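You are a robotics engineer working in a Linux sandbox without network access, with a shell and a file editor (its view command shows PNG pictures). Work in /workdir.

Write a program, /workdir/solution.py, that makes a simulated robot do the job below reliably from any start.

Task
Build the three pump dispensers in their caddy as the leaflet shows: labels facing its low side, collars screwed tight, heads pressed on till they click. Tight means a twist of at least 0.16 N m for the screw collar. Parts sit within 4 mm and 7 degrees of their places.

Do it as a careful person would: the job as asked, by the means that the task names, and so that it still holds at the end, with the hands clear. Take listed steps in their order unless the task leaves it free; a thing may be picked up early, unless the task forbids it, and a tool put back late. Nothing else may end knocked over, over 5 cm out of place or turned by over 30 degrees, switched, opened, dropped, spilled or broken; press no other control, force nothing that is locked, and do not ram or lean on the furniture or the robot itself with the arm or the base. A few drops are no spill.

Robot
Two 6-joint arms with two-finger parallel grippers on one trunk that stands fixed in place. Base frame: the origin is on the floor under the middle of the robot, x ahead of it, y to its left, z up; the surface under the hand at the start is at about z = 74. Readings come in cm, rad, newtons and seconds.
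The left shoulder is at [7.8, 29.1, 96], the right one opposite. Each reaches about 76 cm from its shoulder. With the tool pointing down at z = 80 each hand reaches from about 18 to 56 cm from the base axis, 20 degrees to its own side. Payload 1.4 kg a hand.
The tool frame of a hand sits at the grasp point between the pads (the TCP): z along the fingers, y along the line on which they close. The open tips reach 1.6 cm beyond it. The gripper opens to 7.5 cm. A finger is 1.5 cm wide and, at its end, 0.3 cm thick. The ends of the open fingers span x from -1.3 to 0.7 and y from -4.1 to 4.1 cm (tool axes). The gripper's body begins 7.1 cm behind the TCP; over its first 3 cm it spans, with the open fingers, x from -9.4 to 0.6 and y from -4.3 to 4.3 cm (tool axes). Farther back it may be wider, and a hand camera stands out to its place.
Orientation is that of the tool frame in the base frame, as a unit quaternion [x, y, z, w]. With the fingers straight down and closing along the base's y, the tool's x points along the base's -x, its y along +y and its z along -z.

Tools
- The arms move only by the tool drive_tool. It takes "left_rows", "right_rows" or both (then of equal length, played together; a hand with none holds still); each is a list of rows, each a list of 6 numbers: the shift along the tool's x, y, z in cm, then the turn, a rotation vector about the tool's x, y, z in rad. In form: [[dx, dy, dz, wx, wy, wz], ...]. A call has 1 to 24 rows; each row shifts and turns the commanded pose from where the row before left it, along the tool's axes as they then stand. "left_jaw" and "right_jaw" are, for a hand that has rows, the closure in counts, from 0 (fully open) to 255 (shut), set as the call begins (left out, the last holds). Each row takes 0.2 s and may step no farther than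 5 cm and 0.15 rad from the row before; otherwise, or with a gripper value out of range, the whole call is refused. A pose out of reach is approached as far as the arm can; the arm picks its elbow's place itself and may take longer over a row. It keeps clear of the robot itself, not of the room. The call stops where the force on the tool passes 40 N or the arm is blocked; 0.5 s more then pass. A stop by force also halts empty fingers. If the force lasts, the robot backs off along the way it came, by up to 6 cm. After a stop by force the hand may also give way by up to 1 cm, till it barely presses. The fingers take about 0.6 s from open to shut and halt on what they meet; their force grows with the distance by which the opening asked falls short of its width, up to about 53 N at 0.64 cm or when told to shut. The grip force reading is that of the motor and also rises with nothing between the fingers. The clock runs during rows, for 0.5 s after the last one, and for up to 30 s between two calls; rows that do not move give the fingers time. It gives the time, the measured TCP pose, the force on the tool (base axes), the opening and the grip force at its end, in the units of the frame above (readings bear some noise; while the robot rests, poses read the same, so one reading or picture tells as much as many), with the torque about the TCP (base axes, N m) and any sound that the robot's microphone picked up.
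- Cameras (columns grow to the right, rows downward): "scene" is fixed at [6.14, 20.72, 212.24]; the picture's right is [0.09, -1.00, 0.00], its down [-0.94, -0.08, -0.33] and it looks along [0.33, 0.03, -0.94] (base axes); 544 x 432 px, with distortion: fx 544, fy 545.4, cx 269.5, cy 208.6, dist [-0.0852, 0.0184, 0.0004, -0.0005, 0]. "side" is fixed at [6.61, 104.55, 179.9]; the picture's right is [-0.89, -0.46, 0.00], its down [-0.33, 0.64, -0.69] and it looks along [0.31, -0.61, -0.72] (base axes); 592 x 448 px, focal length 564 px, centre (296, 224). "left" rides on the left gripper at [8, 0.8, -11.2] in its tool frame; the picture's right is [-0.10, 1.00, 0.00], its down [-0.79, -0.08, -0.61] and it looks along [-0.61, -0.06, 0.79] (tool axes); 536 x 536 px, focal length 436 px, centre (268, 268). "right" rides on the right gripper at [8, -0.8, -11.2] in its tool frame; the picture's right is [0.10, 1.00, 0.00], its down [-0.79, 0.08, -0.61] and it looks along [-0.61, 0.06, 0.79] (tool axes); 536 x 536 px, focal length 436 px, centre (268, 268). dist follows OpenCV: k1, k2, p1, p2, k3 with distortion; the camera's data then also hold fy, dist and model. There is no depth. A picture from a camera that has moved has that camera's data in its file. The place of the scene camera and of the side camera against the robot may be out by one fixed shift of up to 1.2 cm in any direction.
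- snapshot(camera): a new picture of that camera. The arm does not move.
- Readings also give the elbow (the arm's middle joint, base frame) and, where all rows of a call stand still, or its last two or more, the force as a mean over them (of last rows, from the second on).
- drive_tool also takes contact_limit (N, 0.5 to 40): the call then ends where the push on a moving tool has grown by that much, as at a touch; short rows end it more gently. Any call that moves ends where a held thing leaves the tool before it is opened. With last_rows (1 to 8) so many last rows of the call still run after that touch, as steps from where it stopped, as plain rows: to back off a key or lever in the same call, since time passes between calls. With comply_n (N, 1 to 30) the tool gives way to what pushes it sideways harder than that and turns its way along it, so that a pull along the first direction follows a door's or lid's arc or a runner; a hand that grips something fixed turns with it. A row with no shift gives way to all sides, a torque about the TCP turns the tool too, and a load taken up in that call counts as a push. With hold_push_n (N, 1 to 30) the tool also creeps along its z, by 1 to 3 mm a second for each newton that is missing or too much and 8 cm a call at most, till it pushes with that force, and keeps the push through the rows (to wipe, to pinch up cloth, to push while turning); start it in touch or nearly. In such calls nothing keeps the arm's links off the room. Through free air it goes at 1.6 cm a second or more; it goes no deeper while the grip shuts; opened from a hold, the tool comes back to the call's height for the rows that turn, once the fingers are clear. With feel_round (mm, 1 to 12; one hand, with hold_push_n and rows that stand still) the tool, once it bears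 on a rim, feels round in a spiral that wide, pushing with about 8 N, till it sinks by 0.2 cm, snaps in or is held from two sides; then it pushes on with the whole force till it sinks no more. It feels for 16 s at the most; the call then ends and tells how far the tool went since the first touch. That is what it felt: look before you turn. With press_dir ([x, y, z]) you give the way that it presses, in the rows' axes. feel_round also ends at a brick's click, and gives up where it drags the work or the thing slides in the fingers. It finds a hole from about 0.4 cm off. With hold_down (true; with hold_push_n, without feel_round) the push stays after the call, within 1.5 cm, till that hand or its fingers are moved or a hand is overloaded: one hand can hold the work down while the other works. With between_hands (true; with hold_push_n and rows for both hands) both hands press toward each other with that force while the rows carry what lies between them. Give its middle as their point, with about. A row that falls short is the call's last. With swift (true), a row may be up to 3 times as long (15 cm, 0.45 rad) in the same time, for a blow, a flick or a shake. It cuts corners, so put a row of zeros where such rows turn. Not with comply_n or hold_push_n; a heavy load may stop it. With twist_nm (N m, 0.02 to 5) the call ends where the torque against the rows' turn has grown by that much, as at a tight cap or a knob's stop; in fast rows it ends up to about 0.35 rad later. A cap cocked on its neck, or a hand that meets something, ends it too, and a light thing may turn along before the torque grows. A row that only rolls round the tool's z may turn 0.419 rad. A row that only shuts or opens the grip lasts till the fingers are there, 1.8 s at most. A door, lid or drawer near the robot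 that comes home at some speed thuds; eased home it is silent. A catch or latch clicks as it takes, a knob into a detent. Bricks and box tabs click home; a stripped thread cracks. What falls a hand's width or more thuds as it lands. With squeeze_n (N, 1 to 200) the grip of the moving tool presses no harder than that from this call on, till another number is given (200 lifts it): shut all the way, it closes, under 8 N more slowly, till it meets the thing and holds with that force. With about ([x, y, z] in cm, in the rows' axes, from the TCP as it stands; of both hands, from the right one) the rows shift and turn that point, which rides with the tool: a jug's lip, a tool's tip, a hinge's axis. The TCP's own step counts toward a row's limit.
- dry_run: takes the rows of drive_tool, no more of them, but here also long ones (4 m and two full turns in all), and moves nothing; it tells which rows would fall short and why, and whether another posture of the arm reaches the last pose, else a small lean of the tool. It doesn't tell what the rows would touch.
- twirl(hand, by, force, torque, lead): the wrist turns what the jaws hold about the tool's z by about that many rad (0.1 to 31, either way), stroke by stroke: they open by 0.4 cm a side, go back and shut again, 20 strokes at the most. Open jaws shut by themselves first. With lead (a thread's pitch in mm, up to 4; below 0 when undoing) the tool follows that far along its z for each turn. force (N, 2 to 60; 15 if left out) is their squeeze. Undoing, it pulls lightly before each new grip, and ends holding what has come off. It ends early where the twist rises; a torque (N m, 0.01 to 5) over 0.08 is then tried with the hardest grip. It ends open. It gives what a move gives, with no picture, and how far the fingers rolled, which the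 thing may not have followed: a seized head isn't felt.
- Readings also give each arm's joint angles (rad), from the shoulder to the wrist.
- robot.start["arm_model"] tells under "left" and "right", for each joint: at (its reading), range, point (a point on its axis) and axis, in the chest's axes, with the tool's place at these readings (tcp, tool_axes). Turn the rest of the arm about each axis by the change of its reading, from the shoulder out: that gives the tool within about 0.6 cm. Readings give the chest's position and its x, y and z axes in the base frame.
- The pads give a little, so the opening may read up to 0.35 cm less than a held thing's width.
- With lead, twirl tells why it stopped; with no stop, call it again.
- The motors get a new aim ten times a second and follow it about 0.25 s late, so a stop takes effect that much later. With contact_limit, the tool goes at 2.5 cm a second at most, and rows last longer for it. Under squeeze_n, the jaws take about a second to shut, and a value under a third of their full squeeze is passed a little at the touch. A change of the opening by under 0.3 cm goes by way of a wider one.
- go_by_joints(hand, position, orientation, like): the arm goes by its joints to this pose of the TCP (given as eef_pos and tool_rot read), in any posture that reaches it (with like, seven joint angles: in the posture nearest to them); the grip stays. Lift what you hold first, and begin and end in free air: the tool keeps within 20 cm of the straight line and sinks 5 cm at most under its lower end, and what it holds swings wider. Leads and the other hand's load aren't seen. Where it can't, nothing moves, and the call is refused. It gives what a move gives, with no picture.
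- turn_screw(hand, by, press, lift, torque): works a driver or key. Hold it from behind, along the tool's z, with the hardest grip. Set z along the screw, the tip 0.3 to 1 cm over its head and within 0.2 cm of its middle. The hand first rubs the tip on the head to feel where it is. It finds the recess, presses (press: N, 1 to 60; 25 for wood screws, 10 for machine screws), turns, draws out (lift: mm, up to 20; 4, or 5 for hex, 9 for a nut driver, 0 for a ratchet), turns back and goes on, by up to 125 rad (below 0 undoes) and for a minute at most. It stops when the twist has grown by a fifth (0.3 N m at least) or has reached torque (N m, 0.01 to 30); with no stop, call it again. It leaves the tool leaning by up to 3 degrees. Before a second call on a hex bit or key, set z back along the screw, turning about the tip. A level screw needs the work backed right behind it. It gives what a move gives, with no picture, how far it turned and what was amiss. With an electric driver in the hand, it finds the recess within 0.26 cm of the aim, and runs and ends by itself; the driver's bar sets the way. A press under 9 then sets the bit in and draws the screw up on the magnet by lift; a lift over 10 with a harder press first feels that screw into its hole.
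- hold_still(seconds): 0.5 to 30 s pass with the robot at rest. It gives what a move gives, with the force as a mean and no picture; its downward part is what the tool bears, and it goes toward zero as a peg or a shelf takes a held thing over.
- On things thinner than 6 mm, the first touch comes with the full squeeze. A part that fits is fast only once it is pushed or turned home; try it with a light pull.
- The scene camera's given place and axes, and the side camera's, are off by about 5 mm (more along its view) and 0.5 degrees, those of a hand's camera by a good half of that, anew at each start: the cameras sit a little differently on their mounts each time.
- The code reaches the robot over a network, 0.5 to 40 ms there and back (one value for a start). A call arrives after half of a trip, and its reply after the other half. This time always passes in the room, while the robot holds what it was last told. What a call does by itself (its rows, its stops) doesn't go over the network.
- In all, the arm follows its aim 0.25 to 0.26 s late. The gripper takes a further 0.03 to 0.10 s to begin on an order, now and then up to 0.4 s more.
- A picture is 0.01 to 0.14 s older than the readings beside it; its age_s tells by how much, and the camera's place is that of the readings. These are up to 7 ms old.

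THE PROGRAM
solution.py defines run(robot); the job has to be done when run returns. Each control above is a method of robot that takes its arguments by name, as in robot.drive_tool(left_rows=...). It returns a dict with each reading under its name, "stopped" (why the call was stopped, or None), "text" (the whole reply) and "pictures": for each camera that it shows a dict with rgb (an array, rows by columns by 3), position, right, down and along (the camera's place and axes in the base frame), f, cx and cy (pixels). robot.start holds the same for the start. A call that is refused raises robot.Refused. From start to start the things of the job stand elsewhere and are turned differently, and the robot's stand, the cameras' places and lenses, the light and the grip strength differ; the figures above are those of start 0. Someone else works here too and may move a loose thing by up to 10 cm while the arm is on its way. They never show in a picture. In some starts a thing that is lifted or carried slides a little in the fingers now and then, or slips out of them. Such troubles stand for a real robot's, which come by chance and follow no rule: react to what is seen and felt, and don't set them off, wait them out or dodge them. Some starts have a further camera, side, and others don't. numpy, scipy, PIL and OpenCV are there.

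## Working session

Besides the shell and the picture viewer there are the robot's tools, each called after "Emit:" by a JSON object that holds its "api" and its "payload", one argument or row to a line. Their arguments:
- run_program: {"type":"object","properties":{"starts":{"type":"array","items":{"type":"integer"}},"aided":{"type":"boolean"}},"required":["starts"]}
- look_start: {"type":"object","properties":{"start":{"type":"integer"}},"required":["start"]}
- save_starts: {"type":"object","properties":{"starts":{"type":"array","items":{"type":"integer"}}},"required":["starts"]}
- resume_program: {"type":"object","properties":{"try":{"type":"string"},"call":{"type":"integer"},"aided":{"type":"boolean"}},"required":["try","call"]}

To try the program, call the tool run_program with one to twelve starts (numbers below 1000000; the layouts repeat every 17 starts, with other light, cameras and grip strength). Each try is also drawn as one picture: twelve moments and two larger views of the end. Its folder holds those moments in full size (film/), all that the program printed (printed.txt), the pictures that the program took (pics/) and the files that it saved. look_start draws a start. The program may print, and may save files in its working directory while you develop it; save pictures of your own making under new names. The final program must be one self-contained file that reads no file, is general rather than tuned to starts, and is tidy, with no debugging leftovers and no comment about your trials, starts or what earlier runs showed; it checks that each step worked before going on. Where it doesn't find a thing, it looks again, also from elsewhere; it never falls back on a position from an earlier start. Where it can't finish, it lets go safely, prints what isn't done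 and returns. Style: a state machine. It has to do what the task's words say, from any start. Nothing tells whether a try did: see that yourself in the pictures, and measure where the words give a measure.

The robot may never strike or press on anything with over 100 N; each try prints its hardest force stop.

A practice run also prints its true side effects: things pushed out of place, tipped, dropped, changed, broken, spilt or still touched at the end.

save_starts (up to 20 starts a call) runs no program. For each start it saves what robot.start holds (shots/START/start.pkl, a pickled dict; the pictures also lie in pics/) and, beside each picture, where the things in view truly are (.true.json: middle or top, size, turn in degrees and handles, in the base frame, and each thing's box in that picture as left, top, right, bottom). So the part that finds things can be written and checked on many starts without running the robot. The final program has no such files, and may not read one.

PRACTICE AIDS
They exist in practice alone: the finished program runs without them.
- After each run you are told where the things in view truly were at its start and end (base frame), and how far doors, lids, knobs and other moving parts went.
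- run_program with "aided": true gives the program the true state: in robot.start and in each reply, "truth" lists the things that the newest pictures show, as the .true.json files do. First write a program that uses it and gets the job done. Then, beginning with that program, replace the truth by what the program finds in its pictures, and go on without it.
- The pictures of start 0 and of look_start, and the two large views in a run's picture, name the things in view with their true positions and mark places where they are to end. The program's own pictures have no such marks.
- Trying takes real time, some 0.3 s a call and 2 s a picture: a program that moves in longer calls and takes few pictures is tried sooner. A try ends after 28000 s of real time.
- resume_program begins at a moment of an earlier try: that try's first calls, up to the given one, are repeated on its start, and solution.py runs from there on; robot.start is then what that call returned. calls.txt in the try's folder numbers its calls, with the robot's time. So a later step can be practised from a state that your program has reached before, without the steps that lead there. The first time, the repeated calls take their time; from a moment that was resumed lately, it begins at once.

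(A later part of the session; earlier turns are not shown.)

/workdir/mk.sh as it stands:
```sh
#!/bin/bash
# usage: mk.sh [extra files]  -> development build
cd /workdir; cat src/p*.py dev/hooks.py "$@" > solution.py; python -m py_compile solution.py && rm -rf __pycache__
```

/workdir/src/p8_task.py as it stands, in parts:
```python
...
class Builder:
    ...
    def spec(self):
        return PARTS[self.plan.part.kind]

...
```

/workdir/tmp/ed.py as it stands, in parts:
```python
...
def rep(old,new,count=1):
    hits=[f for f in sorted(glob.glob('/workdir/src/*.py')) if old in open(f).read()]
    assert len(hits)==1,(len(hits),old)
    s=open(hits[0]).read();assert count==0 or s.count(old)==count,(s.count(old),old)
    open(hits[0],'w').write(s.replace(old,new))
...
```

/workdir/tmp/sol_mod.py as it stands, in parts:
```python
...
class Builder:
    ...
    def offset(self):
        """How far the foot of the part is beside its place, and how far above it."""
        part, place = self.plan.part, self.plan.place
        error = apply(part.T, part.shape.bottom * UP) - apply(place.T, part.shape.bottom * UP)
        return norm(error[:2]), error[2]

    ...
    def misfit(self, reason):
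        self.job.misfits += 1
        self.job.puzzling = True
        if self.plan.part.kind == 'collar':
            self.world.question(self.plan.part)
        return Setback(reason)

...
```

```bash
cd /workdir && cat src/p8*.py
```

```text
# -------------------------------------------------------------------------------------- task

LET_GO, SEATED = spread(.15, .15, .02, .04), spread(.05, .03, .004, .02)
PITCH, THREAD, FREE_RUN = .3, .6, 11.7
SNUG, TIGHT = .09, .27
POCKET_PLAY, RAKE_STROKE = .13, 5.5
PATIENCE = 24


class Job:
    """One part of the leaflet's list and the pocket that it belongs to."""

    def __init__(self, kind, pocket):
        self.kind, self.pocket, self.spec = kind, pocket, PARTS[kind]
        self.part, self.done, self.attempts, self.misfits = None, False, 0, 0
        self.puzzling, self.turned, self.idle_twists, self.snug_at = False, 0., [], None

    def __str__(self):
        bottle = COLOURS[self.pocket] + ' bottle'
        return bottle if self.kind in COLOURS else '%s of the %s' % (self.kind, bottle)


class Builder:
    """The state machine. Each state is a method that gives the next one."""

    def __init__(self, robot):
        self.world = world = World(robot)
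        self.arms = [Arm(world, side) for side in SIDES]
        for arm, other in zip(self.arms, self.arms[::-1]):
            arm.other = other
            arm.read(robot.start)
        self.caddy = world.one('caddy')
        self.jobs = [Job(kind or colour, pocket) for kind in (None, 'seal', 'pump', 'collar', 'head')
                     for pocket, colour in enumerate(COLOURS)]
        self.job = self.plan = self.strokes = self.heading = self.way_out = self.taken = None
        self.wanted = self.unsearched = None
        self.state, self.setbacks, self.gathering = self.begin, 0, True

    def step(self):
        try:
            self.state = self.state()
        except (Setback, self.world.robot.Refused, ValueError, LookupError, ArithmeticError) as setback:
            print('%s: %s' % (self.job or 'start', setback))
            self.setbacks += 1
            if self.setbacks == 3 * PATIENCE:
                for job in self.jobs:
                    job.attempts = 2 * PATIENCE
            self.state = self.slipped if isinstance(setback, Slip) else self.recover
            if self.setbacks >= 4 * PATIENCE:
                self.state = self.give_up if self.setbacks == 4 * PATIENCE else None

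    @property
    def held(self):
        return next((arm.load for arm in self.arms if arm.load), None)

    # ---- looking

    def rest(self, arm):
        if norm(arm.tool.q - REST) > .2:
            arm.travel(REST)

    def overview(self):
        """Looks through the fixed cameras."""
        for name in self.world.cameras:
            if name not in SIDES:
                self.world.look(name, seek=not all(thing.located for thing in self.world.things))

    def view(self, points, distance, thing=None):
        """Looks at some points with the hand that sees them best. Gives the study, if any."""
        (_, q), arm = min(((best_view(arm, points, distance, thing), arm) for arm in self.arms),
                          key=lambda offer: offer[0][0])
        if q is None:
            return None
        if thing:
            thing.viewpoints.append(arm.view_from(q).p)
        if Room(arm).clearance(q[None], arm.balls())[0] < FAR - .1:
            self.rest(arm.other)
        try:
            arm.travel(q)
        except Setback:
            self.rest(arm.other)
            arm.travel(q)
        return self.world.look(arm.side, seek=not all(t.located for t in self.world.things))

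    def examine(self, thing):
        """Looks at a thing from new sides until it is clear how it stands, or that it's gone."""
        misses = 0
        for _ in range(5):
            points = apply(thing.T, thing.shape.points[::1 + len(thing.shape.points) // 40])
            study = self.view(points, 24 + thing.shape.radius, thing)
            if study and thing in study.clear and not thing.ambiguous:
                return
            misses += bool(study and thing in study.missing)
            if misses == 2 or not thing.located:
                break
        if misses == 2 or thing.kind in PARTS and not thing.parent:
            self.world.lose(thing)
        raise Setback('got no clear view of the %s' % thing.kind)

    def has_moved(self, arm, thing):
        """Looks with a hand's camera. Tells if a thing isn't where it was."""
        before = thing.T
        study = self.world.look(arm.side)
        distance, angle = gap(before, thing.T)
        gone = not thing.located or thing in study.missing and not study.fills(thing)
        return gone or distance > 2 or angle > .4

    def loose_parts(self):
        return [t for t in self.world.all(self.job.kind) if t.located and not t.fitted]

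    def begin(self):
        pictures = self.world.robot.start['pictures']
        for name in sorted(pictures):
            self.world.look(name, pictures[name], seek=name not in SIDES)
        return self.survey

    def survey(self):
        for arm in self.arms:
            self.rest(arm)
        self.overview()
        for thing in (self.caddy, self.world.one('rack'), *map(self.world.one, COLOURS)):
            if thing.located and (thing.ambiguous or thing.kind == 'rack'):
                self.examine(thing)
        return self.choose

    def seek(self, thing):
        """Starts a search where a thing was last seen from close by, or else next to the robot."""
        spots = table_spots(self.world, 5., 16)
        hint = thing.p if thing.confirmed else (25, 20, TABLE)
        self.wanted, self.unsearched = thing, spots[np.argsort(norm((spots - hint)[:, :2], axis=1))]
        self.world.tumbled.update([thing.kind] * bool(self.job.attempts > 1))
        return self.search

    def search(self):
        """Goes over the table with the hands' cameras."""
        spots = self.unsearched
        if self.wanted.located:
            return self.choose
        if not len(spots):
            self.job.attempts += PATIENCE // 4
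            raise Setback('found no %s' % self.wanted.kind)
        self.unsearched = spots[1:]
        study = self.view(spots[norm(spots - spots[0], axis=1) < 9] + UP, 30)
        if study:
            seen = ~study.scenery(study.bodies).hides(spots + UP, None)
            seen &= study.view.inside(study.view.project(spots), 30) & (study.view.depth(spots) < 60)
            self.unsearched = spots[~seen & (norm(spots - spots[0], axis=1) > 6)]
        return self.search

    # ---- planning

    def pending(self):
        """The first job that is still to do, unless an earlier one of its bottle has failed."""
        failed = {job.pocket for job in self.jobs if not job.done and job.attempts >= PATIENCE}
        return next((job for job in self.jobs if not job.done and job.pocket not in failed), None)

    def goal(self, kind):
        """Where a part of this kind belongs in the pocket of the job."""
        pocket, spec = self.job.pocket, PARTS[kind]
        if kind in COLOURS:
            return Place(self.caddy, shift((POCKETS[pocket], 0, CADDY_FLOOR)), spec.entry)
        bottle = self.world.one(COLOURS[pocket])
        yaw = yaw_of(self.caddy.T) - yaw_of(bottle.T)
        return Place(bottle, standing(spec.seat * UP, yaw), spec.entry)

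    def misplacement(self, part):
        """A part's pose in the frame of its place, in the nearest turn that looks alike."""
        error = inverse(self.goal(part.kind).T) @ part.T
        period = {'head': 2 * math.pi}.get(part.kind, math.pi if part.kind in COLOURS else 1e-6)
        return error @ standing((0, 0, 0), wrap(yaw_of(error), period) - yaw_of(error))

    def sits(self, part):
        error = self.misplacement(part)
        return (not part.doubted and not isinstance(part.parent, Tool) and norm(error[:2, 3]) < .33
                and abs(error[2, 3]) < .35 and lean_of(error) < .1 and abs(yaw_of(error)) < .085)

    def choose(self):
        held = self.held
        if held and held.fitted and self.job.attempts < PATIENCE + 3:
            self.job.attempts += 1
            return self.align
        for job in self.jobs:
            job.done = job.done and job.part.fitted
        self.job = job = self.pending()
        if job and self.gathering and (not held or held.kind == 'pump'):
            return self.gather
        if held and not (job and job.kind == held.kind):
            return self.put_aside
        if not job:
            return self.finish
        job.attempts += 1
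        if job.part and job.part.fitted:
            return self.take_collar if job.kind == 'collar' else self.trim
        job.part = None
        if not held:
            self.overview()
        parts = [held] if held else self.loose_parts()
        if not self.caddy.located or not parts:
            return self.seek(min(self.caddy, *self.world.all(job.kind), key=lambda t: t.located))
        for thing in (self.caddy, *parts):
            if thing is not held and (thing.ambiguous or thing.doubted):
                self.examine(thing)
        parts = [part for part in parts if part.located]
        for part in parts:
            if job.kind != 'head' and self.sits(part):
                return self.accept(part)
        self.plan = self.best_plan(parts)
        if not self.plan.arm:
            self.gathering = not held
            for part in parts:
                part.doubted = not held
            raise Setback('no hand can take it')
        return self.align if held else self.approach

    def best_plan(self, parts):
        """Fits a part directly if that is easy enough, else by way of another place."""
        arms, job, goal = self.arms, self.job, self.goal(self.job.kind)
        fittings = {arm: fitting_costs(arm, parts[0], goal) for arm in arms}
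        picks = {part: {arm: pick_costs(arm, part) for arm in arms} for part in parts}
        plan = cheapest(best_carry(arm, part, picks[part][arm], goal, fittings[arm])
                        for arm in arms for part in parts)
        if self.held and job.misfits % 6 == 5:
            plan = plan._replace(cost=plan.cost + 30)
        if plan.cost > 7:
            plan = cheapest([plan, *(plan_relay(part, picks[part], goal, fittings) for part in parts)])
        return plan

    def gather(self):
        """Brings forward the parts that are hard to grip, or will be beside the full caddy."""
        loose = [t for t in self.world.things
                 if t.kind in PARTS and not t.parent and t.errands < PATIENCE]
        parts = [t for t in loose if t.kind not in SMALL and t.located and remote(self.arms, t)]
        with filled(self.caddy):
            parts += [t for t in loose if t.kind in SMALL and (not t.located or remote(self.arms, t))]
        for part in sorted(parts, key=lambda t: t.located and trouble(self.arms, t)):
            if not part.located:
                part.errands += PATIENCE // 2
                return self.seek(part)
            if part.doubted or part.ambiguous or not part.confirmed:
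                part.errands += .5
                self.examine(part)
                return self.choose
            self.plan = plan_fetch(self.arms, part)
            part.errands += 1 if self.plan.arm or self.held else 4
            if self.plan.arm:
                return self.approach
        self.gathering = bool(self.held)
        return self.put_aside if self.held else self.choose

    def put_aside(self):
        part, self.plan = self.held, plan_aside(self.arms, self.held)
        if not self.plan.arm:
            raise Setback('found no place to put the %s down' % part.kind)
        return self.align

    # ---- fetching

    def reach(self, arm, part, hover, opening):
        """Brings a hand to a pose near a part. Tells if the part is still there."""
        self.rest(arm.other)
        if not arm.load:
            arm.jaws(opening)
        arm.travel(arm.postures(hover))
        part.loosen(spread(.05, 0, 0, .01))
        return not self.has_moved(arm, part)

    def preview(self, arm, points, hover):
        """Turns the hand's camera on points that it won't show from a pose. Tells if it did."""
        posture = arm.postures(hover)
        view = arm.view_from(posture)
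        if view.inside(view.project(points)).all():
            return False
        _, posture = best_view(arm, points, 18, near=posture)
        if posture is not None:
            arm.travel(posture)
        return posture is not None

    def close_in(self, arm, part, grip):
        """Lines the open hand up with a grip by sight, and moves onto it."""
        near = grip @ shift((0, 0, -1.5))
        self.way_out = arm, withdrawn(part.T @ grip)
        arm.glide(part.T @ near)
        arm.settle(part.T @ near, PAD, spread(.3, .5, .03, .05), 2)
        if self.has_moved(arm, part):
            raise Setback('the %s is no longer where it was' % part.kind)
        arm.glide(part.T @ grip, .7)
        arm.settle(part.T @ grip, PAD, spread(.15, .14, .025, .05), 5)

    def pinch(self, arm, part):
        spec = PARTS[part.kind]
        arm.jaws(0, spec.squeeze)
        if not .6 * spec.width < arm.tool.opening < spec.width + .6:
            part.doubted = True
            raise Setback('the fingers did not close on the %s' % part.kind)

    def approach(self):
        _, arm, part, grip, place = self.plan
        part.failures += 1
        if place.entry:
            there = self.reach(arm, part, withdrawn(part.T @ grip), PARTS[part.kind].width + WIDE)
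            return self.grasp if there else self.choose
        self.rest(arm.other)
        if not arm.load:
            arm.jaws(0)
        if self.preview(arm, apply(part.T, ring(1, 2)[::5]), self.beside(4)) and self.has_moved(arm, part):
            return self.choose
        return self.drag if self.reach(arm, part, self.beside(4), 0) else self.choose

    def grasp(self):
        _, arm, part, grip, place = self.plan
        tool, lift = arm.tool, lift_of(part)
        if part.kind == 'seal' and part.parent:
            grip = raised(grip, .3)
        self.close_in(arm, part, grip)
        self.pinch(arm, part)
        self.taken = part, Place(part.parent, part.local(), lift)
        self.world.take(part, tool, grip)
        part.failures -= 1
        self.leave(arm, raised(tool.T, lift))
        self.world.look(arm.side)
        return self.choose if self.gathering and part.kind == 'pump' else self.align

    def beside(self, height):
        """The tool's pose at a height over the start of a drag."""
        _, arm, part, grip, _ = self.plan
        return shift(part.p + height * UP) @ grip @ (inverse(arm.load.local()) if arm.load else np.eye(4))

    def drag(self):
        """Draws a part with the fingers, or pushes it by a short stroke with a pump's tube."""
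        _, arm, part, _, place = self.plan
        tool, before, move, pump = arm.tool, part.p, place.T[:3, 3] - part.p, arm.load
        point = apply(pump.local(), PUMP_TIP * UP) if pump else PAD
        self.way_out = arm, self.beside(4)
        for height, slack in ((2, .4), (1, .2)):
            arm.glide(self.beside(height))
            arm.settle(self.beside(height), point, spread(slack, .4, .06, .1), 3)
< truncated lines 339-407 >
...ork(path)

    def misfit(self, reason):
        self.job.misfits += 1
        self.job.puzzling = True
        if self.plan.part.kind == 'collar':
            self.world.question(self.plan.part)
        return Setback(reason)

    def place_has_moved(self):
        _, arm, _, _, place = self.plan
        self.caddy.loosen(spread(.08, 0, 0, .004))
        if place.anchor is not self.caddy:
            place.anchor.loosen(spread(.05, 0, 0, .02))
        self.caddy.doubted = self.has_moved(arm, place.anchor)
        return self.caddy.doubted

    def align(self):
        """Carries the part over its place. It looks at that first if it can't from above it."""
        _, arm, part, _, place = self.plan
        if part.kind == 'pump' and self.job.puzzling:
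            return self.check_seal
        self.rest(arm.other)
        hover = self.carried_to(place.entry + HOVER)
        if not place.anchor:
            arm.travel(arm.postures(hover))
            self.world.look(arm.side, seek=True)
            return self.set_down
        marks = apply(place.anchor.T, ring(9.5, 2.5)[::5])
        if place.anchor is not self.caddy and self.preview(arm, marks, hover) and self.place_has_moved():
            return self.choose
        arm.travel(arm.postures(self.carried_to(place.entry + HOVER)))
        if self.place_has_moved():
            return self.choose
        self.way_out = arm, self.carried_to(place.entry + HOVER)
        arm.glide(self.carried_to(place.entry + .8), .8)
        self.world.look(arm.side)
        return self.inspect if self.job.puzzling or part.kind == 'pump' else self.thread

    def check_seal(self):
        """A pump that didn't go in as it should may have drawn the seal out with it."""
        self.job.puzzling = False
        for seal in self.world.all('seal'):
            if seal.fitted and seal.parent is self.plan.place.anchor:
                self.examine(seal)
        return self.align

    def inspect(self):
        """The free hand's camera shows a pump, or a part after a misfit, from another side."""
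        _, arm, part, _, _ = self.plan
        self.job.puzzling = False
        part.viewpoints = [self.world.cameras[arm.side].p]
        _, posture = best_view(arm.other, apply(part.T, ring(part.shape.bottom, 1.2)[::5]), 22, part)
        if posture is not None:
            arm.other.travel(posture)
            part.unsettle(1, 1)
            self.world.look(arm.other.side)
            self.rest(arm.other)
        return self.thread

    def thread(self):
        """Leads the part down the stretch where it has play."""
        arm, entry, snug = self.plan.arm, self.spec.entry, self.spec.snug
        if entry > snug:
            self.line_up(self.guess(.3) @ self.carried_to(entry + .5), 1.5, 4)
            for height in sorted({max(entry - 3, snug + .8), snug + .8}, reverse=True):
                self.lower(height)
                self.world.look(arm.side)
                beside, above = self.offset()
                if beside > .9 or above > height + 1.5:
                    raise self.misfit('it missed its way in')
        return self.centre

    def centre(self):
        """Lines the part up closely, just over where its play ends."""
        snug = self.spec.snug
        self.line_up(self.guess(.1) @ self.carried_to(snug + .3), 1.5, 3)
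        self.world.look(self.plan.arm.side)
        self.line_up(self.guess(.1) @ self.carried_to(snug), 1, 3 if snug else 5)
        return self.work_in if snug else self.release

    def work_in(self):
        """Sinks the part into its place. Turning it to and fro eases it past a rim."""
        head = self.plan.part.kind == 'head'
        self.plan.arm.sounds = ''
        for push, sweep in ((0, 0), (1, .3), (1.5, -.3), (3, .3), (4, -.3)):
            self.lower(0, push, sweep)
            if self.offset()[1] < (.95 if head else .38):
                return self.press if head else self.release
        raise self.misfit('it caught on the rim')

    def press(self):
        """Pushes a head onto its stem, harder and harder, until it clicks."""
        arm = self.plan.arm
        for push in range(8, 33, 4):
            self.lower(np.clip(self.offset()[1], 0, .8), push)
            if 'snap' in arm.sounds or 'click' in arm.sounds:
                return self.release
        raise self.misfit('it did not click')

    def set_down(self):
        self.way_out = self.plan.arm, self.plan.arm.tool.T
        self.lower(0, 2)
        if self.offset()[1] < -.7:
            raise Setback('the table is not where it should be')
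        return self.release

    def release(self):
        _, arm, part, _, place = self.plan
        arm.relax()
        if place.anchor:
            part.attach(place.anchor, LET_GO)
            part.anchor[2, 3] = place.local[2, 3]
            place.anchor.loosen(spread(0, 0, 0, .04 * (part.kind == 'head')))
            self.world.let_go = part
        else:
            part.put(None, shift((part.p - place.T[:3, 3]) * (1, 1, 0)) @ place.T, ON_TABLE * .3)
            part.poise = 1.
        part.doubted, part.viewpoints = True, []
        for head in {part, self.job.part} & {*self.world.all('head')}:
            head.votes = 0.
        self.way_out = arm, withdrawn(arm.tool.T)
        arm.jaws(arm.tool.opening + NARROW)
        self.leave(arm, withdrawn(arm.tool.T))
        if not place.anchor and place.T[2, 2] < .99:
            self.world.lose(part)
        self.world.look(arm.side, seek=not part.located)
        if place.anchor and place.anchor.kind != 'rack':
            return self.verify
        self.job.misfits = 0
        return self.choose

    def verify(self):
        """Checks by sight that the part sits in its place. A head that has clicked stays on."""
        part = self.plan.part
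        if part.kind == 'head':
            self.job.part, part.fitted = part, True
        for thing in (part, self.job.part or part):
            if thing.doubted or thing.ambiguous:
                self.examine(thing)
        if not self.sits(part) and part.kind != 'head':
            raise self.misfit('the %s does not sit in its place' % part.kind)
        return self.accept(part)

    def accept(self, part):
        job, place = self.job, self.goal(part.kind)
        beside = self.misplacement(part)[:3, 3] * (1, 1, 0) * (part.kind in COLOURS)
        yaw = yaw_of(inverse(place.T) @ part.T)
        part.put(place.anchor, place.local @ standing(beside, yaw), SEATED)
        part.votes = SURE if part.kind == 'collar' else part.votes
        part.fitted, job.part, job.done = True, job.part or part, part.kind != 'collar'
        if job.kind == 'head':
            job.done = max(map(abs, self.askew())) < .065 + .002 * job.attempts
        self.world.let_go, job.misfits = None, 0
        self.gathering = job.kind not in ('collar', 'head')
        return self.choose

    # ---- screwing

    def round_collar(self, heading):
        return standing(self.job.part.p) @ grips('collar', heading, self.strokes.tilt + 0 * heading)

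    def hand_heading(self):
        T = self.strokes.arm.tool.T
        return self.heading + wrap(math.atan2(-T[0, 1], T[1, 1]) - self.heading)

    def take_collar(self):
        collar = self.job.part
        self.strokes = strokes = min((plan_strokes(arm, collar) for arm in self.arms),
                                     key=lambda plan: plan.cost)
        if math.isinf(strokes.cost):
            raise Setback('no hand can turn it')
        grip = inverse(collar.T) @ self.round_collar(strokes.first)
        self.plan = Plan(strokes.cost, strokes.arm, collar, grip)
        if not self.reach(strokes.arm, collar, withdrawn(collar.T @ grip), self.job.spec.width + NARROW):
            self.examine(collar)
            return self.choose
        self.close_in(strokes.arm, collar, grip)
        self.pinch(strokes.arm, collar)
        self.heading = strokes.first
        return self.screw

    def swing_back(self):
        """Lets go of the collar and takes it again at the start of the stroke."""
        collar, (_, arm, _, first, _) = self.job.part, self.strokes
        arm.relax()
        arm.jaws(self.job.spec.width + NARROW)
        headings = np.linspace(self.heading, first, 2 + int((first - self.heading) / .13))
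        arm.follow(arm.postures(self.round_collar(headings[1:])))
        collar.parent.loosen(spread(.05, 0, 0, .06))
        self.caddy.loosen(spread(.1, 0, 0, .01))
        self.world.look(arm.side)
        arm.settle(self.round_collar(first), PAD, spread(.17, .17, .035, .2), 4)
        self.pinch(arm, collar)
        self.heading = first
        return self.screw

    def screw(self):
        """Turns the collar briskly while it runs free, and then by small steps until it's tight.

        Toward the end the hand presses down, so that the caddy doesn't turn along.
        """
        job, (_, arm, _, first, last) = self.job, self.strokes
        collar, room = job.part, self.heading - last
        brisk = job.turned < FREE_RUN - .15 and job.snug_at is None
        if room < .03 or not brisk and job.turned < FREE_RUN + .1 and room < min(1.4, first - last - .3):
            return self.swing_back
        step = min(room, FREE_RUN - job.turned if brisk else .14 if job.snug_at is None else .05)
        headings = np.linspace(self.heading, self.heading - step, 2 + int(step / .14))[1:]
        path = arm.postures(self.round_collar(headings)) + arm.strain(collar.p, 3 if brisk else 13)
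        before = self.hand_heading()
        stopped = arm.work(path, **({'twist_nm': .25} if brisk else {}))
        self.heading -= step
        job.turned += before - self.hand_heading()
        if stopped:
            self.heading = self.hand_heading()
        collar.anchor[2, 3] = job.spec.seat - min(PITCH * job.turned / (2 * math.pi), THREAD)
        self.way_out = arm, withdrawn(arm.tool.T)
        twist = arm.reply[arm.side + '_moment'][2]
        rise = twist - np.median(job.idle_twists[-3:] or [.05])
        if rise < SNUG or brisk and not stopped:
            job.idle_twists += [twist] * (job.snug_at is None)
        elif job.snug_at is None:
            job.snug_at = job.turned
        if rise > TIGHT and not brisk:
            return self.square
        if job.turned > (2 * FREE_RUN if job.snug_at is None else job.snug_at + 1):
            job.snug_at, job.turned = None, FREE_RUN
            raise Setback('it turns without getting tight')
        return self.screw

    # ---- setting straight

    def askew(self):
        """By how much the job's head and its bottle are turned from the caddy's low side."""
        return [yaw_of(self.misplacement(thing)) for thing in (self.job.part, self.job.part.parent)]

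    def trim(self):
        """Turns a head on its stem until it points the way of the label.

        The bottle goes along until it meets the walls of its pocket.
        """
        head = self.job.part
        if head.doubted or head.ambiguous:
            self.examine(head)
            return self.accept(head)
        bottle, (nozzle, label) = head.parent, self.askew()
        end = -math.copysign(POCKET_PLAY, nozzle - label) if abs(nozzle - label) > .04 else label
        angle = np.clip(end - nozzle, -.7, .7) * (end != label)
        costs = np.array([sum(grip_costs(arm, head, head.T @ standing((0, 0, 0), yaw), 1, NARROW, [head])
                              for yaw in (0, angle)) + 3 * (TILTS - .1) ** 2 for arm in self.arms])
        if np.isinf(costs.min()):
            raise Setback('no hand can turn it')
        side, *k = np.unravel_index(costs.argmin(), costs.shape)
        arm, grip = self.arms[side], grips('head', HEADINGS[tuple(k)], TILTS[tuple(k)])
        self.plan = Plan(costs.min(), arm, head, grip)
        if not self.reach(arm, head, withdrawn(head.T @ grip), self.job.spec.width + NARROW):
            return self.choose
        self.close_in(arm, head, grip)
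        self.pinch(arm, head)
        before, yaws = arm.tool.T, np.linspace(0, angle, 9)
        arm.work(arm.postures(standing(head.p, yaws) @ shift(-head.p) @ before))
        bottle.spin(end - label)
        head.spin(yaw_of(arm.tool.T @ inverse(before)) - end + label, .1)
        return self.square

    def square(self):
        """The bottle went along as far as its pocket lets it: it is put back by its top."""
        arm, bottle = self.plan.arm, self.job.part.parent
        arm.relax()
        self.caddy.loosen(spread(.3, 0, 0, .03))
        bottle.loosen(spread(.15, 0, .01, .1))
        self.world.look(arm.side)
        place = self.goal(bottle.kind)
        turned = yaw_of(inverse(place.T) @ bottle.T) - yaw_of(self.misplacement(bottle))
        self.plan = Plan(0, arm, bottle, None, place._replace(local=place.local @ standing((0, 0, 0), turned)))
        self.taken = bottle, self.plan.place
        bottle.attach(arm.tool, IN_HAND)
        self.way_out = arm, self.carried_to(place.entry + HOVER)
        return self.centre

    # ---- setbacks and the end

    def slipped(self):
        """A part that slips out over its place, or where it was taken, has most likely dropped in."""
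        (part, origin), goal = self.taken, self.plan.place
        foot = part.shape.bottom * UP
        for place in (goal, origin) if self.plan.part is part and goal else (origin,):
            beside = apply(part.T, foot) - apply(place.T, foot)
            if not part.located and norm(beside[:2]) < 1.5 and beside[2] < place.entry + 4:
                part.put(place.anchor, place.local, LET_GO if place.anchor else ON_TABLE)
                part.doubted, self.world.let_go = True, part
                self.world.question(part)
        return self.recover

    def recover(self):
        """Takes a hand out of a tight spot. It lets go of anything that it isn't carrying."""
        if self.way_out:
            (arm, way_out), self.way_out = self.way_out, None
            arm.relax()
            if not arm.load and arm.tool.opening > .6:
                arm.jaws(max(arm.tool.opening, self.spec.width + NARROW))
            arm.retreat(way_out)
        return self.choose

    def give_up(self):
        """Lowers what is still in a hand until it rests on something, and lets go."""
        for arm in self.arms:
            if arm.load:
                height = apply(arm.load.T, arm.load.shape.points)[:, 2].min() - TABLE
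                arm.work(arm.line(raised(arm.tool.T, -height), 1.), contact_limit=8)
                arm.jaws(arm.tool.opening + WIDE)
                arm.load.attach(None, FALLEN)
                arm.glide(withdrawn(arm.tool.T))
        return self.finish

    def finish(self):
        for arm in self.arms:
            self.rest(arm)
        return None

    def report(self):
        undone = [str(job) for job in self.jobs if not job.done]
        print('Not done: %s.' % ', '.join(undone) if undone else 'All three dispensers are built.')


def run(robot):
    builder = Builder(robot)
    while builder.state:
        builder.step()
    builder.report()
```

```bash
cd /workdir && sed -n 336,410p src/p8_task.py
```

```text
        for height, slack in ((2, .4), (1, .2)):
            arm.glide(self.beside(height))
            arm.settle(self.beside(height), point, spread(slack, .4, .06, .1), 3)
            if self.has_moved(arm, part):
                raise Setback('the %s is no longer where it was' % part.kind)
        start, slack = self.beside(0), (RAKE_GAP - .3) * bool(pump) * move / norm(move)
        if pump:
            move = move * min(1, RAKE_STROKE / norm(move)) + slack
            arm.glide(start)
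            arm.settle(start, point, spread(.15, .2, .06, .1), 4)
        pull = arm.postures(shift(np.linspace(0, 1, 18)[:, None] * move) @ start)
        arm.work([*arm.line(start, .4), *(pull + arm.strain(apply(start, PAD), 0 if pump else 2))])
        moved = apply(tool.T, point) - apply(start, point) - slack
        part.put(None, shift(moved * (1, 1, 0)) @ part.T, ON_TABLE)
        part.doubted, part.viewpoints = True, []
        part.votes, part.poise = part.votes * (part.kind != 'head'), .7
        self.world.tumbled.add(part.kind)
        self.leave(arm, shift(4 * UP - slack) @ tool.T)
        self.examine(part)
        part.failures -= int(norm(part.p - before) > 2)
        return self.choose

    def leave(self, arm, way_out):
        self.way_out = arm, way_out
        arm.retreat(way_out)
        self.way_out = None

    # ---- fitting

    @property
    def spec(self):
        return PARTS[self.plan.part.kind]

    @property
    def foot(self):
        """The lowest point of the part's axis, in the frame of the hand that holds it."""
        return apply(self.plan.part.local(), self.plan.part.shape.bottom * UP)

    def carried_to(self, height):
        """The tool's pose that puts the part in the hand at a height over its place."""
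        return raised(self.plan.place.T, height) @ inverse(self.plan.part.local())

    def offset(self):
        """How far the foot of the part is beside its place, and how far above it."""
        part, place = self.plan.part, self.plan.place
        error = apply(part.T, part.shape.bottom * UP) - apply(place.T, part.shape.bottom * UP)
        return norm(error[:2]), error[2]

    def guess(self, play):
        """A shift to another side after each misfit, in case the sight is out by about the play."""
        angle = 2.4 * self.job.misfits
        return shift(play * (self.job.misfits > 1) * np.array([math.cos(angle), math.sin(angle), 0]))

    def line_up(self, goal, leeway, tries):
        """Brings the foot of the part to a goal, and the part upright."""
        slack = spread(.08, .15, .02, .025 if self.plan.part.shape.period else .3)
        self.plan.arm.settle(goal, self.foot, leeway * slack, tries)

    def lower(self, height, push=0., sweep=0.):
        """Lowers the part to a height over its place, and pushes if it is held up.

        Then it turns the part by sweep, as far as there is room, and back again.
        """
        _, arm, part, _, place = self.plan
        goal, strain, axis = self.carried_to(height), arm.strain(part.p, push), place.T[:3, 3]
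        path = list(arm.line(goal, .4))
        path += [path[-1] + share * strain for share in (.3, .6, 1) if push]
        if sweep:
            poses = standing(axis, sweep * np.array([1, 2, 3, 2, 1]) / 3) @ shift(-axis) @ goal
            free = np.isfinite(awkwardness(Room(arm, [part], False), [poses], arm.tool.opening))
            path += [*(arm.tool.joints_for(poses[free]) + strain), path[-1]]
        arm.work(path)

    def misfit(self, reason):
        self.job.misfits += 1
```

```bash
cd /workdir && grep -n "PARTS = " -A12 src/p2_shapes.py && cd tmp && cat ed.py && python - <<'E'
from ed import *
rep('p8_task.py','''        arm, entry, snug = self.plan.arm, self.spec.entry, self.spec.snug
        if entry > snug:
''','''        arm, entry, snug = self.plan.arm, self.spec.entry, self.spec.snug
        if entry > snug:
''')
E
```

```text
(no output)
```

```bash
cd /workdir && grep -n "PARTS" src/p2_shapes.py src/p4*.py src/p7*.py | head; cat tmp/ed.py; cat src/p2_shapes.py
```

```text
src/p7_plans.py:17:PARTS = {
src/p7_plans.py:61:    R, spec = tool_axes(headings, tilts), PARTS[kind]
src/p7_plans.py:79:    return PARTS[part.kind].entry + 1.3 if isinstance(part.parent, Thing) else HOVER
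src/p7_plans.py:104:                       PARTS[part.kind].width + spare, allowed)
src/p7_plans.py:170:    holes = [Place(rack, shift((x, 0, RACK_TOP)), PARTS['pump'].entry) for x in RACK_HOLES]
src/p7_plans.py:178:    falls += [attitude(*lean) for lean in PARTS[part.kind].leans]
src/p7_plans.py:266:    return apply(part.T, part.shape.middle * (1, 0, 1)), PARTS[part.kind].width / 2
src/p7_plans.py:327:        hand = dict(opening=PARTS['pump'].width, margin=1., loads=[(SHAPES['pump'], pump)])
src/p7_plans.py:350:    holes = {pump: Place(rack, pump.local(), PARTS['pump'].entry) for pump in arm.world.all('pump')
src/p7_plans.py:392:    costs = awkwardness(Room(arm, [collar], False), [T, raised(T, -.6)], PARTS['collar'].width + NARROW,
import glob
def rep(old,new,count=1):
    hits=[f for f in sorted(glob.glob('/workdir/src/*.py')) if old in open(f).read()]
    assert len(hits)==1,(len(hits),old)
    s=open(hits[0]).read();assert count==0 or s.count(old)==count,(s.count(old),old)
    open(hits[0],'w').write(s.replace(old,new))
def between(a,b,new):
    hits=[f for f in sorted(glob.glob('/workdir/src/*.py')) if a in open(f).read()]
    assert len(hits)==1,(len(hits),a)
    s=open(hits[0]).read();assert s.count(a)==1,(s.count(a),a);i=s.index(a);j=len(s) if b is None else s.index(b,i+len(a))
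    open(hits[0],'w').write(s[:i]+new+s[j:])
# ------------------------------------------------------------------------------------ shapes

def ring(z, half, corner=None):
    """A circle, or a square with round corners, at height z."""
    a = (np.arange(40) + .5) * math.pi / 20
    corner = half if corner is None else corner
    around = np.c_[np.cos(a), np.sin(a)]
    return np.c_[(half - corner) * np.sign(around) + corner * around, np.full(40, float(z))]


def loft(*rings):
    return np.vstack([ring(*r) for r in rings])


def box(x0, x1, y0, y1, z0, z1):
    return np.array(list(itertools.product((x0, x1), (y0, y1), (z0, z1))), float)


def prism(half, profile):
    """A profile in y and z, drawn out along x."""
    return np.array([(x, y, z) for x in (-half, half) for y, z in profile], float)


def attitude(spin, lean):
    """A turn about a part's axis and then a lean, both in degrees."""
    return turn(1, math.radians(lean)) @ turn(2, math.radians(spin))


class Piece:
    """A convex solid."""

    def __init__(self, points):
        self.points = points
        self.planes = np.unique(np.round(ConvexHull(points).equations, 5), axis=0)
        self.middle = (points.min(0) + points.max(0)) / 2
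        self.half = np.ptp(points, axis=0) / 2
        self.radius = norm(points - self.middle, axis=1).max()
        spare = norm(self.half[:2]) - norm((points - self.middle)[:, :2], axis=1).max()
        self.corner = min(spare / (math.sqrt(2) - 1), *self.half[:2])

    def hit(self, origin, rays, grow=0.):
        """Multiple of each ray at which it enters the solid, or infinity."""
        entry = np.full(len(rays), np.inf)
        to = self.middle - origin
        miss = to @ to - (rays @ to) ** 2 / np.einsum('ij,ij->i', rays, rays)
        near = np.flatnonzero(miss < (self.radius + grow) ** 2)
        if len(near):
            rate = rays[near] @ self.planes[:, :3].T + 1e-12
            cut = (grow - self.planes[:, :3] @ origin - self.planes[:, 3]) / rate
            first = np.where(rate < 0, cut, -np.inf).max(1)
            last = np.where(rate > 0, cut, np.inf).min(1)
            entry[near] = np.where((first < last) & (last > 0), first, np.inf)
        return entry

    def distance(self, points):
        """Distance of points from the solid's bounding box, with its upright edges rounded."""
        d = abs(points - self.middle) - self.half
        x, y, z = d[:, 0] + self.corner, d[:, 1] + self.corner, d[:, 2]
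        side = np.hypot(np.maximum(x, 0), np.maximum(y, 0)) + np.minimum(np.maximum(x, y), 0)
        side -= self.corner
        return np.hypot(np.maximum(side, 0), np.maximum(z, 0)) + np.minimum(np.maximum(side, z), 0)


class Shape:
    """Convex pieces of one colour. The outline repeats after a turn by period (0: it is round).

    falls holds the attitudes in which it may lie on the table, and props some in which it may
    lean on something else.
    """

    def __init__(self, colour, solids, period=0., falls=(), props=(), blocks=None):
        self.colour, self.period = colour, period
        self.pieces = [Piece(s) for s in solids]
        self.blocks = self.pieces if blocks is None else [Piece(b) for b in blocks]
        self.points = np.vstack(solids)
        self.middle = (self.points.min(0) + self.points.max(0)) / 2
        self.radius = norm(self.points - self.middle, axis=1).max()
        self.area = sum(ConvexHull(solid).area for solid in solids) / 4
        self.bottom, self.height = self.points[:, 2].min(), self.points[:, 2].max()
        self.falls, self.props = ([attitude(*way) for way in ways] for ways in (falls, props))

    def rests(self, T):
        """Whether a pose is one in which it can stay on the table by itself."""
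        leans = np.array([0, math.pi, *map(lean_of, self.falls)])
        return apply(T, self.points)[:, 2].min() < TABLE + .3 and abs(leans - lean_of(T)).min() < .08

    def resting(self, spot, yaw=0., fall=EYE):
        """Its pose on the table with its middle over a spot."""
        R = turn(2, yaw) @ fall
        return pose(R, (*(spot[:2] - (R @ self.middle)[:2]), TABLE - (self.points @ R[2]).min()))


def finger_shape(side):
    sections = ((1.44, .55, 1.46, -.22, .01, .26), (1.34, .56, 1.42, -.56, .01, .3),
                (-1.28, .57, .02, -1.85, .01, .755), (-5.62, .6, -4.22, -5.64, .27, 2.54),
                (-7., .6, -7., -9., .27, 2.8))
    rings = [np.array([(x0, inner, z0), (x0, outer, z0), (x1, inner, z1), (x1, inner + .25, z1)])
             * (1, side, 1) for z0, x0, z1, x1, inner, outer in sections]
    return Shape('dark', [np.vstack(rings[:3]), np.vstack(rings[2:4]), np.vstack(rings[3:])])


COLOURS, SMALL = ('green', 'brown', 'blue'), ('seal', 'collar', 'head')
POCKETS = (-8., 0., 8.)
RACK_HOLES = (-6., 0., 6.)
CADDY_FLOOR, BOTTLE_TOP, RACK_TOP, PUMP_TIP = 1.2, 12.2, 12., -11.2
BOTTLE = [loft((0, 2.4, 1.), (.15, 2.55, 1.15), (9.2, 2.55, 1.15), (9.55, 2.39, 1.1), (10.4, 1.1)),
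          loft((10.3, 1.21), (12.08, 1.24), (12.16, 1.17))]
SHAPES = {
    **{colour: Shape(colour, BOTTLE, math.pi / 2, [(0, 90)], [(0, 25), (45, 45), (0, 60)])
       for colour in COLOURS},
    'seal': Shape('orange', [loft((0, .91), (.8, .91)), loft((.8, 1.22), (1.2, 1.22), (1.26, 1.15))],
                  falls=[(0, 69), (0, 180)]),
    'pump': Shape('white', [loft((PUMP_TIP, .2), (PUMP_TIP + .08, .255), (-4.1, .255)),
                            loft((-4.2, .26), (-3, .6), (0, .6)), loft((0, 1.2), (.2, 1.2)),
                            loft((.1, .755), (1.87, .755), (1.98, .66)),
                            loft((1.9, .35), (3.9, .35), (3.97, .3))],
                  falls=[(0, 85)], props=[(0, 25), (0, 55), (0, 115)]),
    'collar': Shape('dark', [loft((0, 1.59), (2.07, 1.59), (2.2, 1.46))], falls=[(0, 90)]),
    'head': Shape('dark', [loft((0, 1.08), (.95, 1.08)),
                           loft((.9, 1.08), (1.73, 1.245), (2., 1.245), (2.1, 1.17)),
                           box(-.35, .35, -3.7, -1, 1.4, 1.92),
                           prism(.35, ((-3.6, 1.4), (-3.7, 1.92), (-4.34, 1.4), (-4.1, 1.3)))],
                  2 * math.pi, [(0, 180), (11, 84), (169, 84)]),
    'caddy': Shape('wood', [box(-11.7, 11.7, -3.53, 2.9, 0, 3.92),
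                            prism(11.7, ((2.7, 0), (3.53, 0), (3.53, 6.15), (2.95, 6.15),
                                         (2.7, 5.85)))], 2 * math.pi),
    'rack': Shape('rack', [box(-10, 10, -1.98, 1.98, 10.75, 11.97),
                           box(-10, -8.8, -1.98, 1.98, 0, 10.85), box(8.8, 10, -1.98, 1.98, 0, 10.85),
                           box(-10, 10, -3.42, 3.42, 0, .38)], math.pi,
                  blocks=[box(-10, 10, -1.98, 1.98, 0, 11.97), box(-10, 10, -3.42, 3.42, 0, .38)]),
    'leaflet': Shape('paper', [prism(21.2, ((0, 0), (15.3, 26), (15.6, 26), (.4, 0)))], 2 * math.pi,
                     blocks=[box(-22, 22, 2.5 * k - .5, 20, 0, 4.33 * (k + 1)) for k in range(6)]),
}
FULL_CADDY = Shape('wood', [box(-11.7, 11.7, -3.53, 3.53, 0, 11), box(-9.6, 9.6, -4.3, 1.6, 11, 19)])
FINGERS = {side: finger_shape(side) for side in (1, -1)}
PALM = Shape('dark', [box(-9.4, .6, -4.8, 4.8, -10, -6.7), loft((-21, 3), (-9, 3)) - (4.4, 0, 0)])
LENS = Shape('dark', [box(6.9, 11.2, -2.5, 2.5, -14, -10), box(-2, 8, -1.3, 1.3, -14, -10.5)])
TRUNK = Shape('dark', [box(-7.5, 16.7, -42.5, 42.5, 81, 89.5), loft((89, 4.5), (160, 4.5))])
```

```bash
cd /workdir && sed -n 1,40p src/p7_plans.py
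```

```text
# ------------------------------------------------------------------------------------- plans

class Part(NamedTuple):
    """How a kind of part is held and fitted. Heights are along its own axis."""
    floor: float    # the fingertips stay above this height
    ceiling: float  # or below this one, when they come from the other end
    width: float    # width between the fingers
    squeeze: float
    seat: float     # height of its place above the bottom of the bottle
    entry: float    # height above its place at which it may first touch
    snug: float     # height above its place from which it has hardly any play
    leans: tuple    # attitudes, besides upright and its falls, in which it may be put on the table


PARTS = {
    **{colour: Part(10.55, 12., 2.42, 45, 0., 5., 0., ((90, 90),)) for colour in COLOURS},
    'seal': Part(.68, .58, 2.42, 40, 11.4, .85, .85, ((0, 17), (0, 100))),
    'pump': Part(.45, 1.85, 1.49, 45, 12.65, 11.2, 3.2, ((0, 29), (0, 57))),
    'collar': Part(.5, 1.7, 3.18, 35, 11.6, 5.05, 1.45, ((0, 17), (0, 100), (0, 180))),
    'head': Part(.45, 1.65, 2.4, 45, 15.4, 1.3, 1.3, ((0, 17), (0, -17), (0, 100), (0, -100))),
}
HEADINGS, TILTS = np.meshgrid(np.radians(np.arange(0, 360, 10)), np.radians(np.arange(-180, 180, 5)),
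                              indexing='ij')
WIDE, NARROW, HOVER, RAKE_GAP = 2.4, 1.6, 2.5, 1.3
REST = np.array([-2.1, -.05, 1.4, 1.3, 1.57, 0])


class Place(NamedTuple):
    """Where a part is to be put: a pose on the caddy or a bottle, or on the table (no anchor)."""
    anchor: Thing
    local: np.ndarray
    entry: float

    @property
    def T(self):
        return self.anchor.T @ self.local if self.anchor else self.local
```

```bash
cd /workdir/tmp && python - <<'E'
from ed import *
rep('''                beside, above = self.offset()
                if beside > .9 or above > height + 1.5:
                    raise self.misfit('it missed its way in')
''','''                beside, above = self.offset()
                leeway = min(.55 + .1 * self.job.misfits, 1) if height > snug + 1 else 1
                if beside > .9 * leeway or above > height + 1.5 * leeway:
                    raise self.misfit('it missed its way in')
''')
E
cd .. && ./mk.sh
```

```text
(no output)
```

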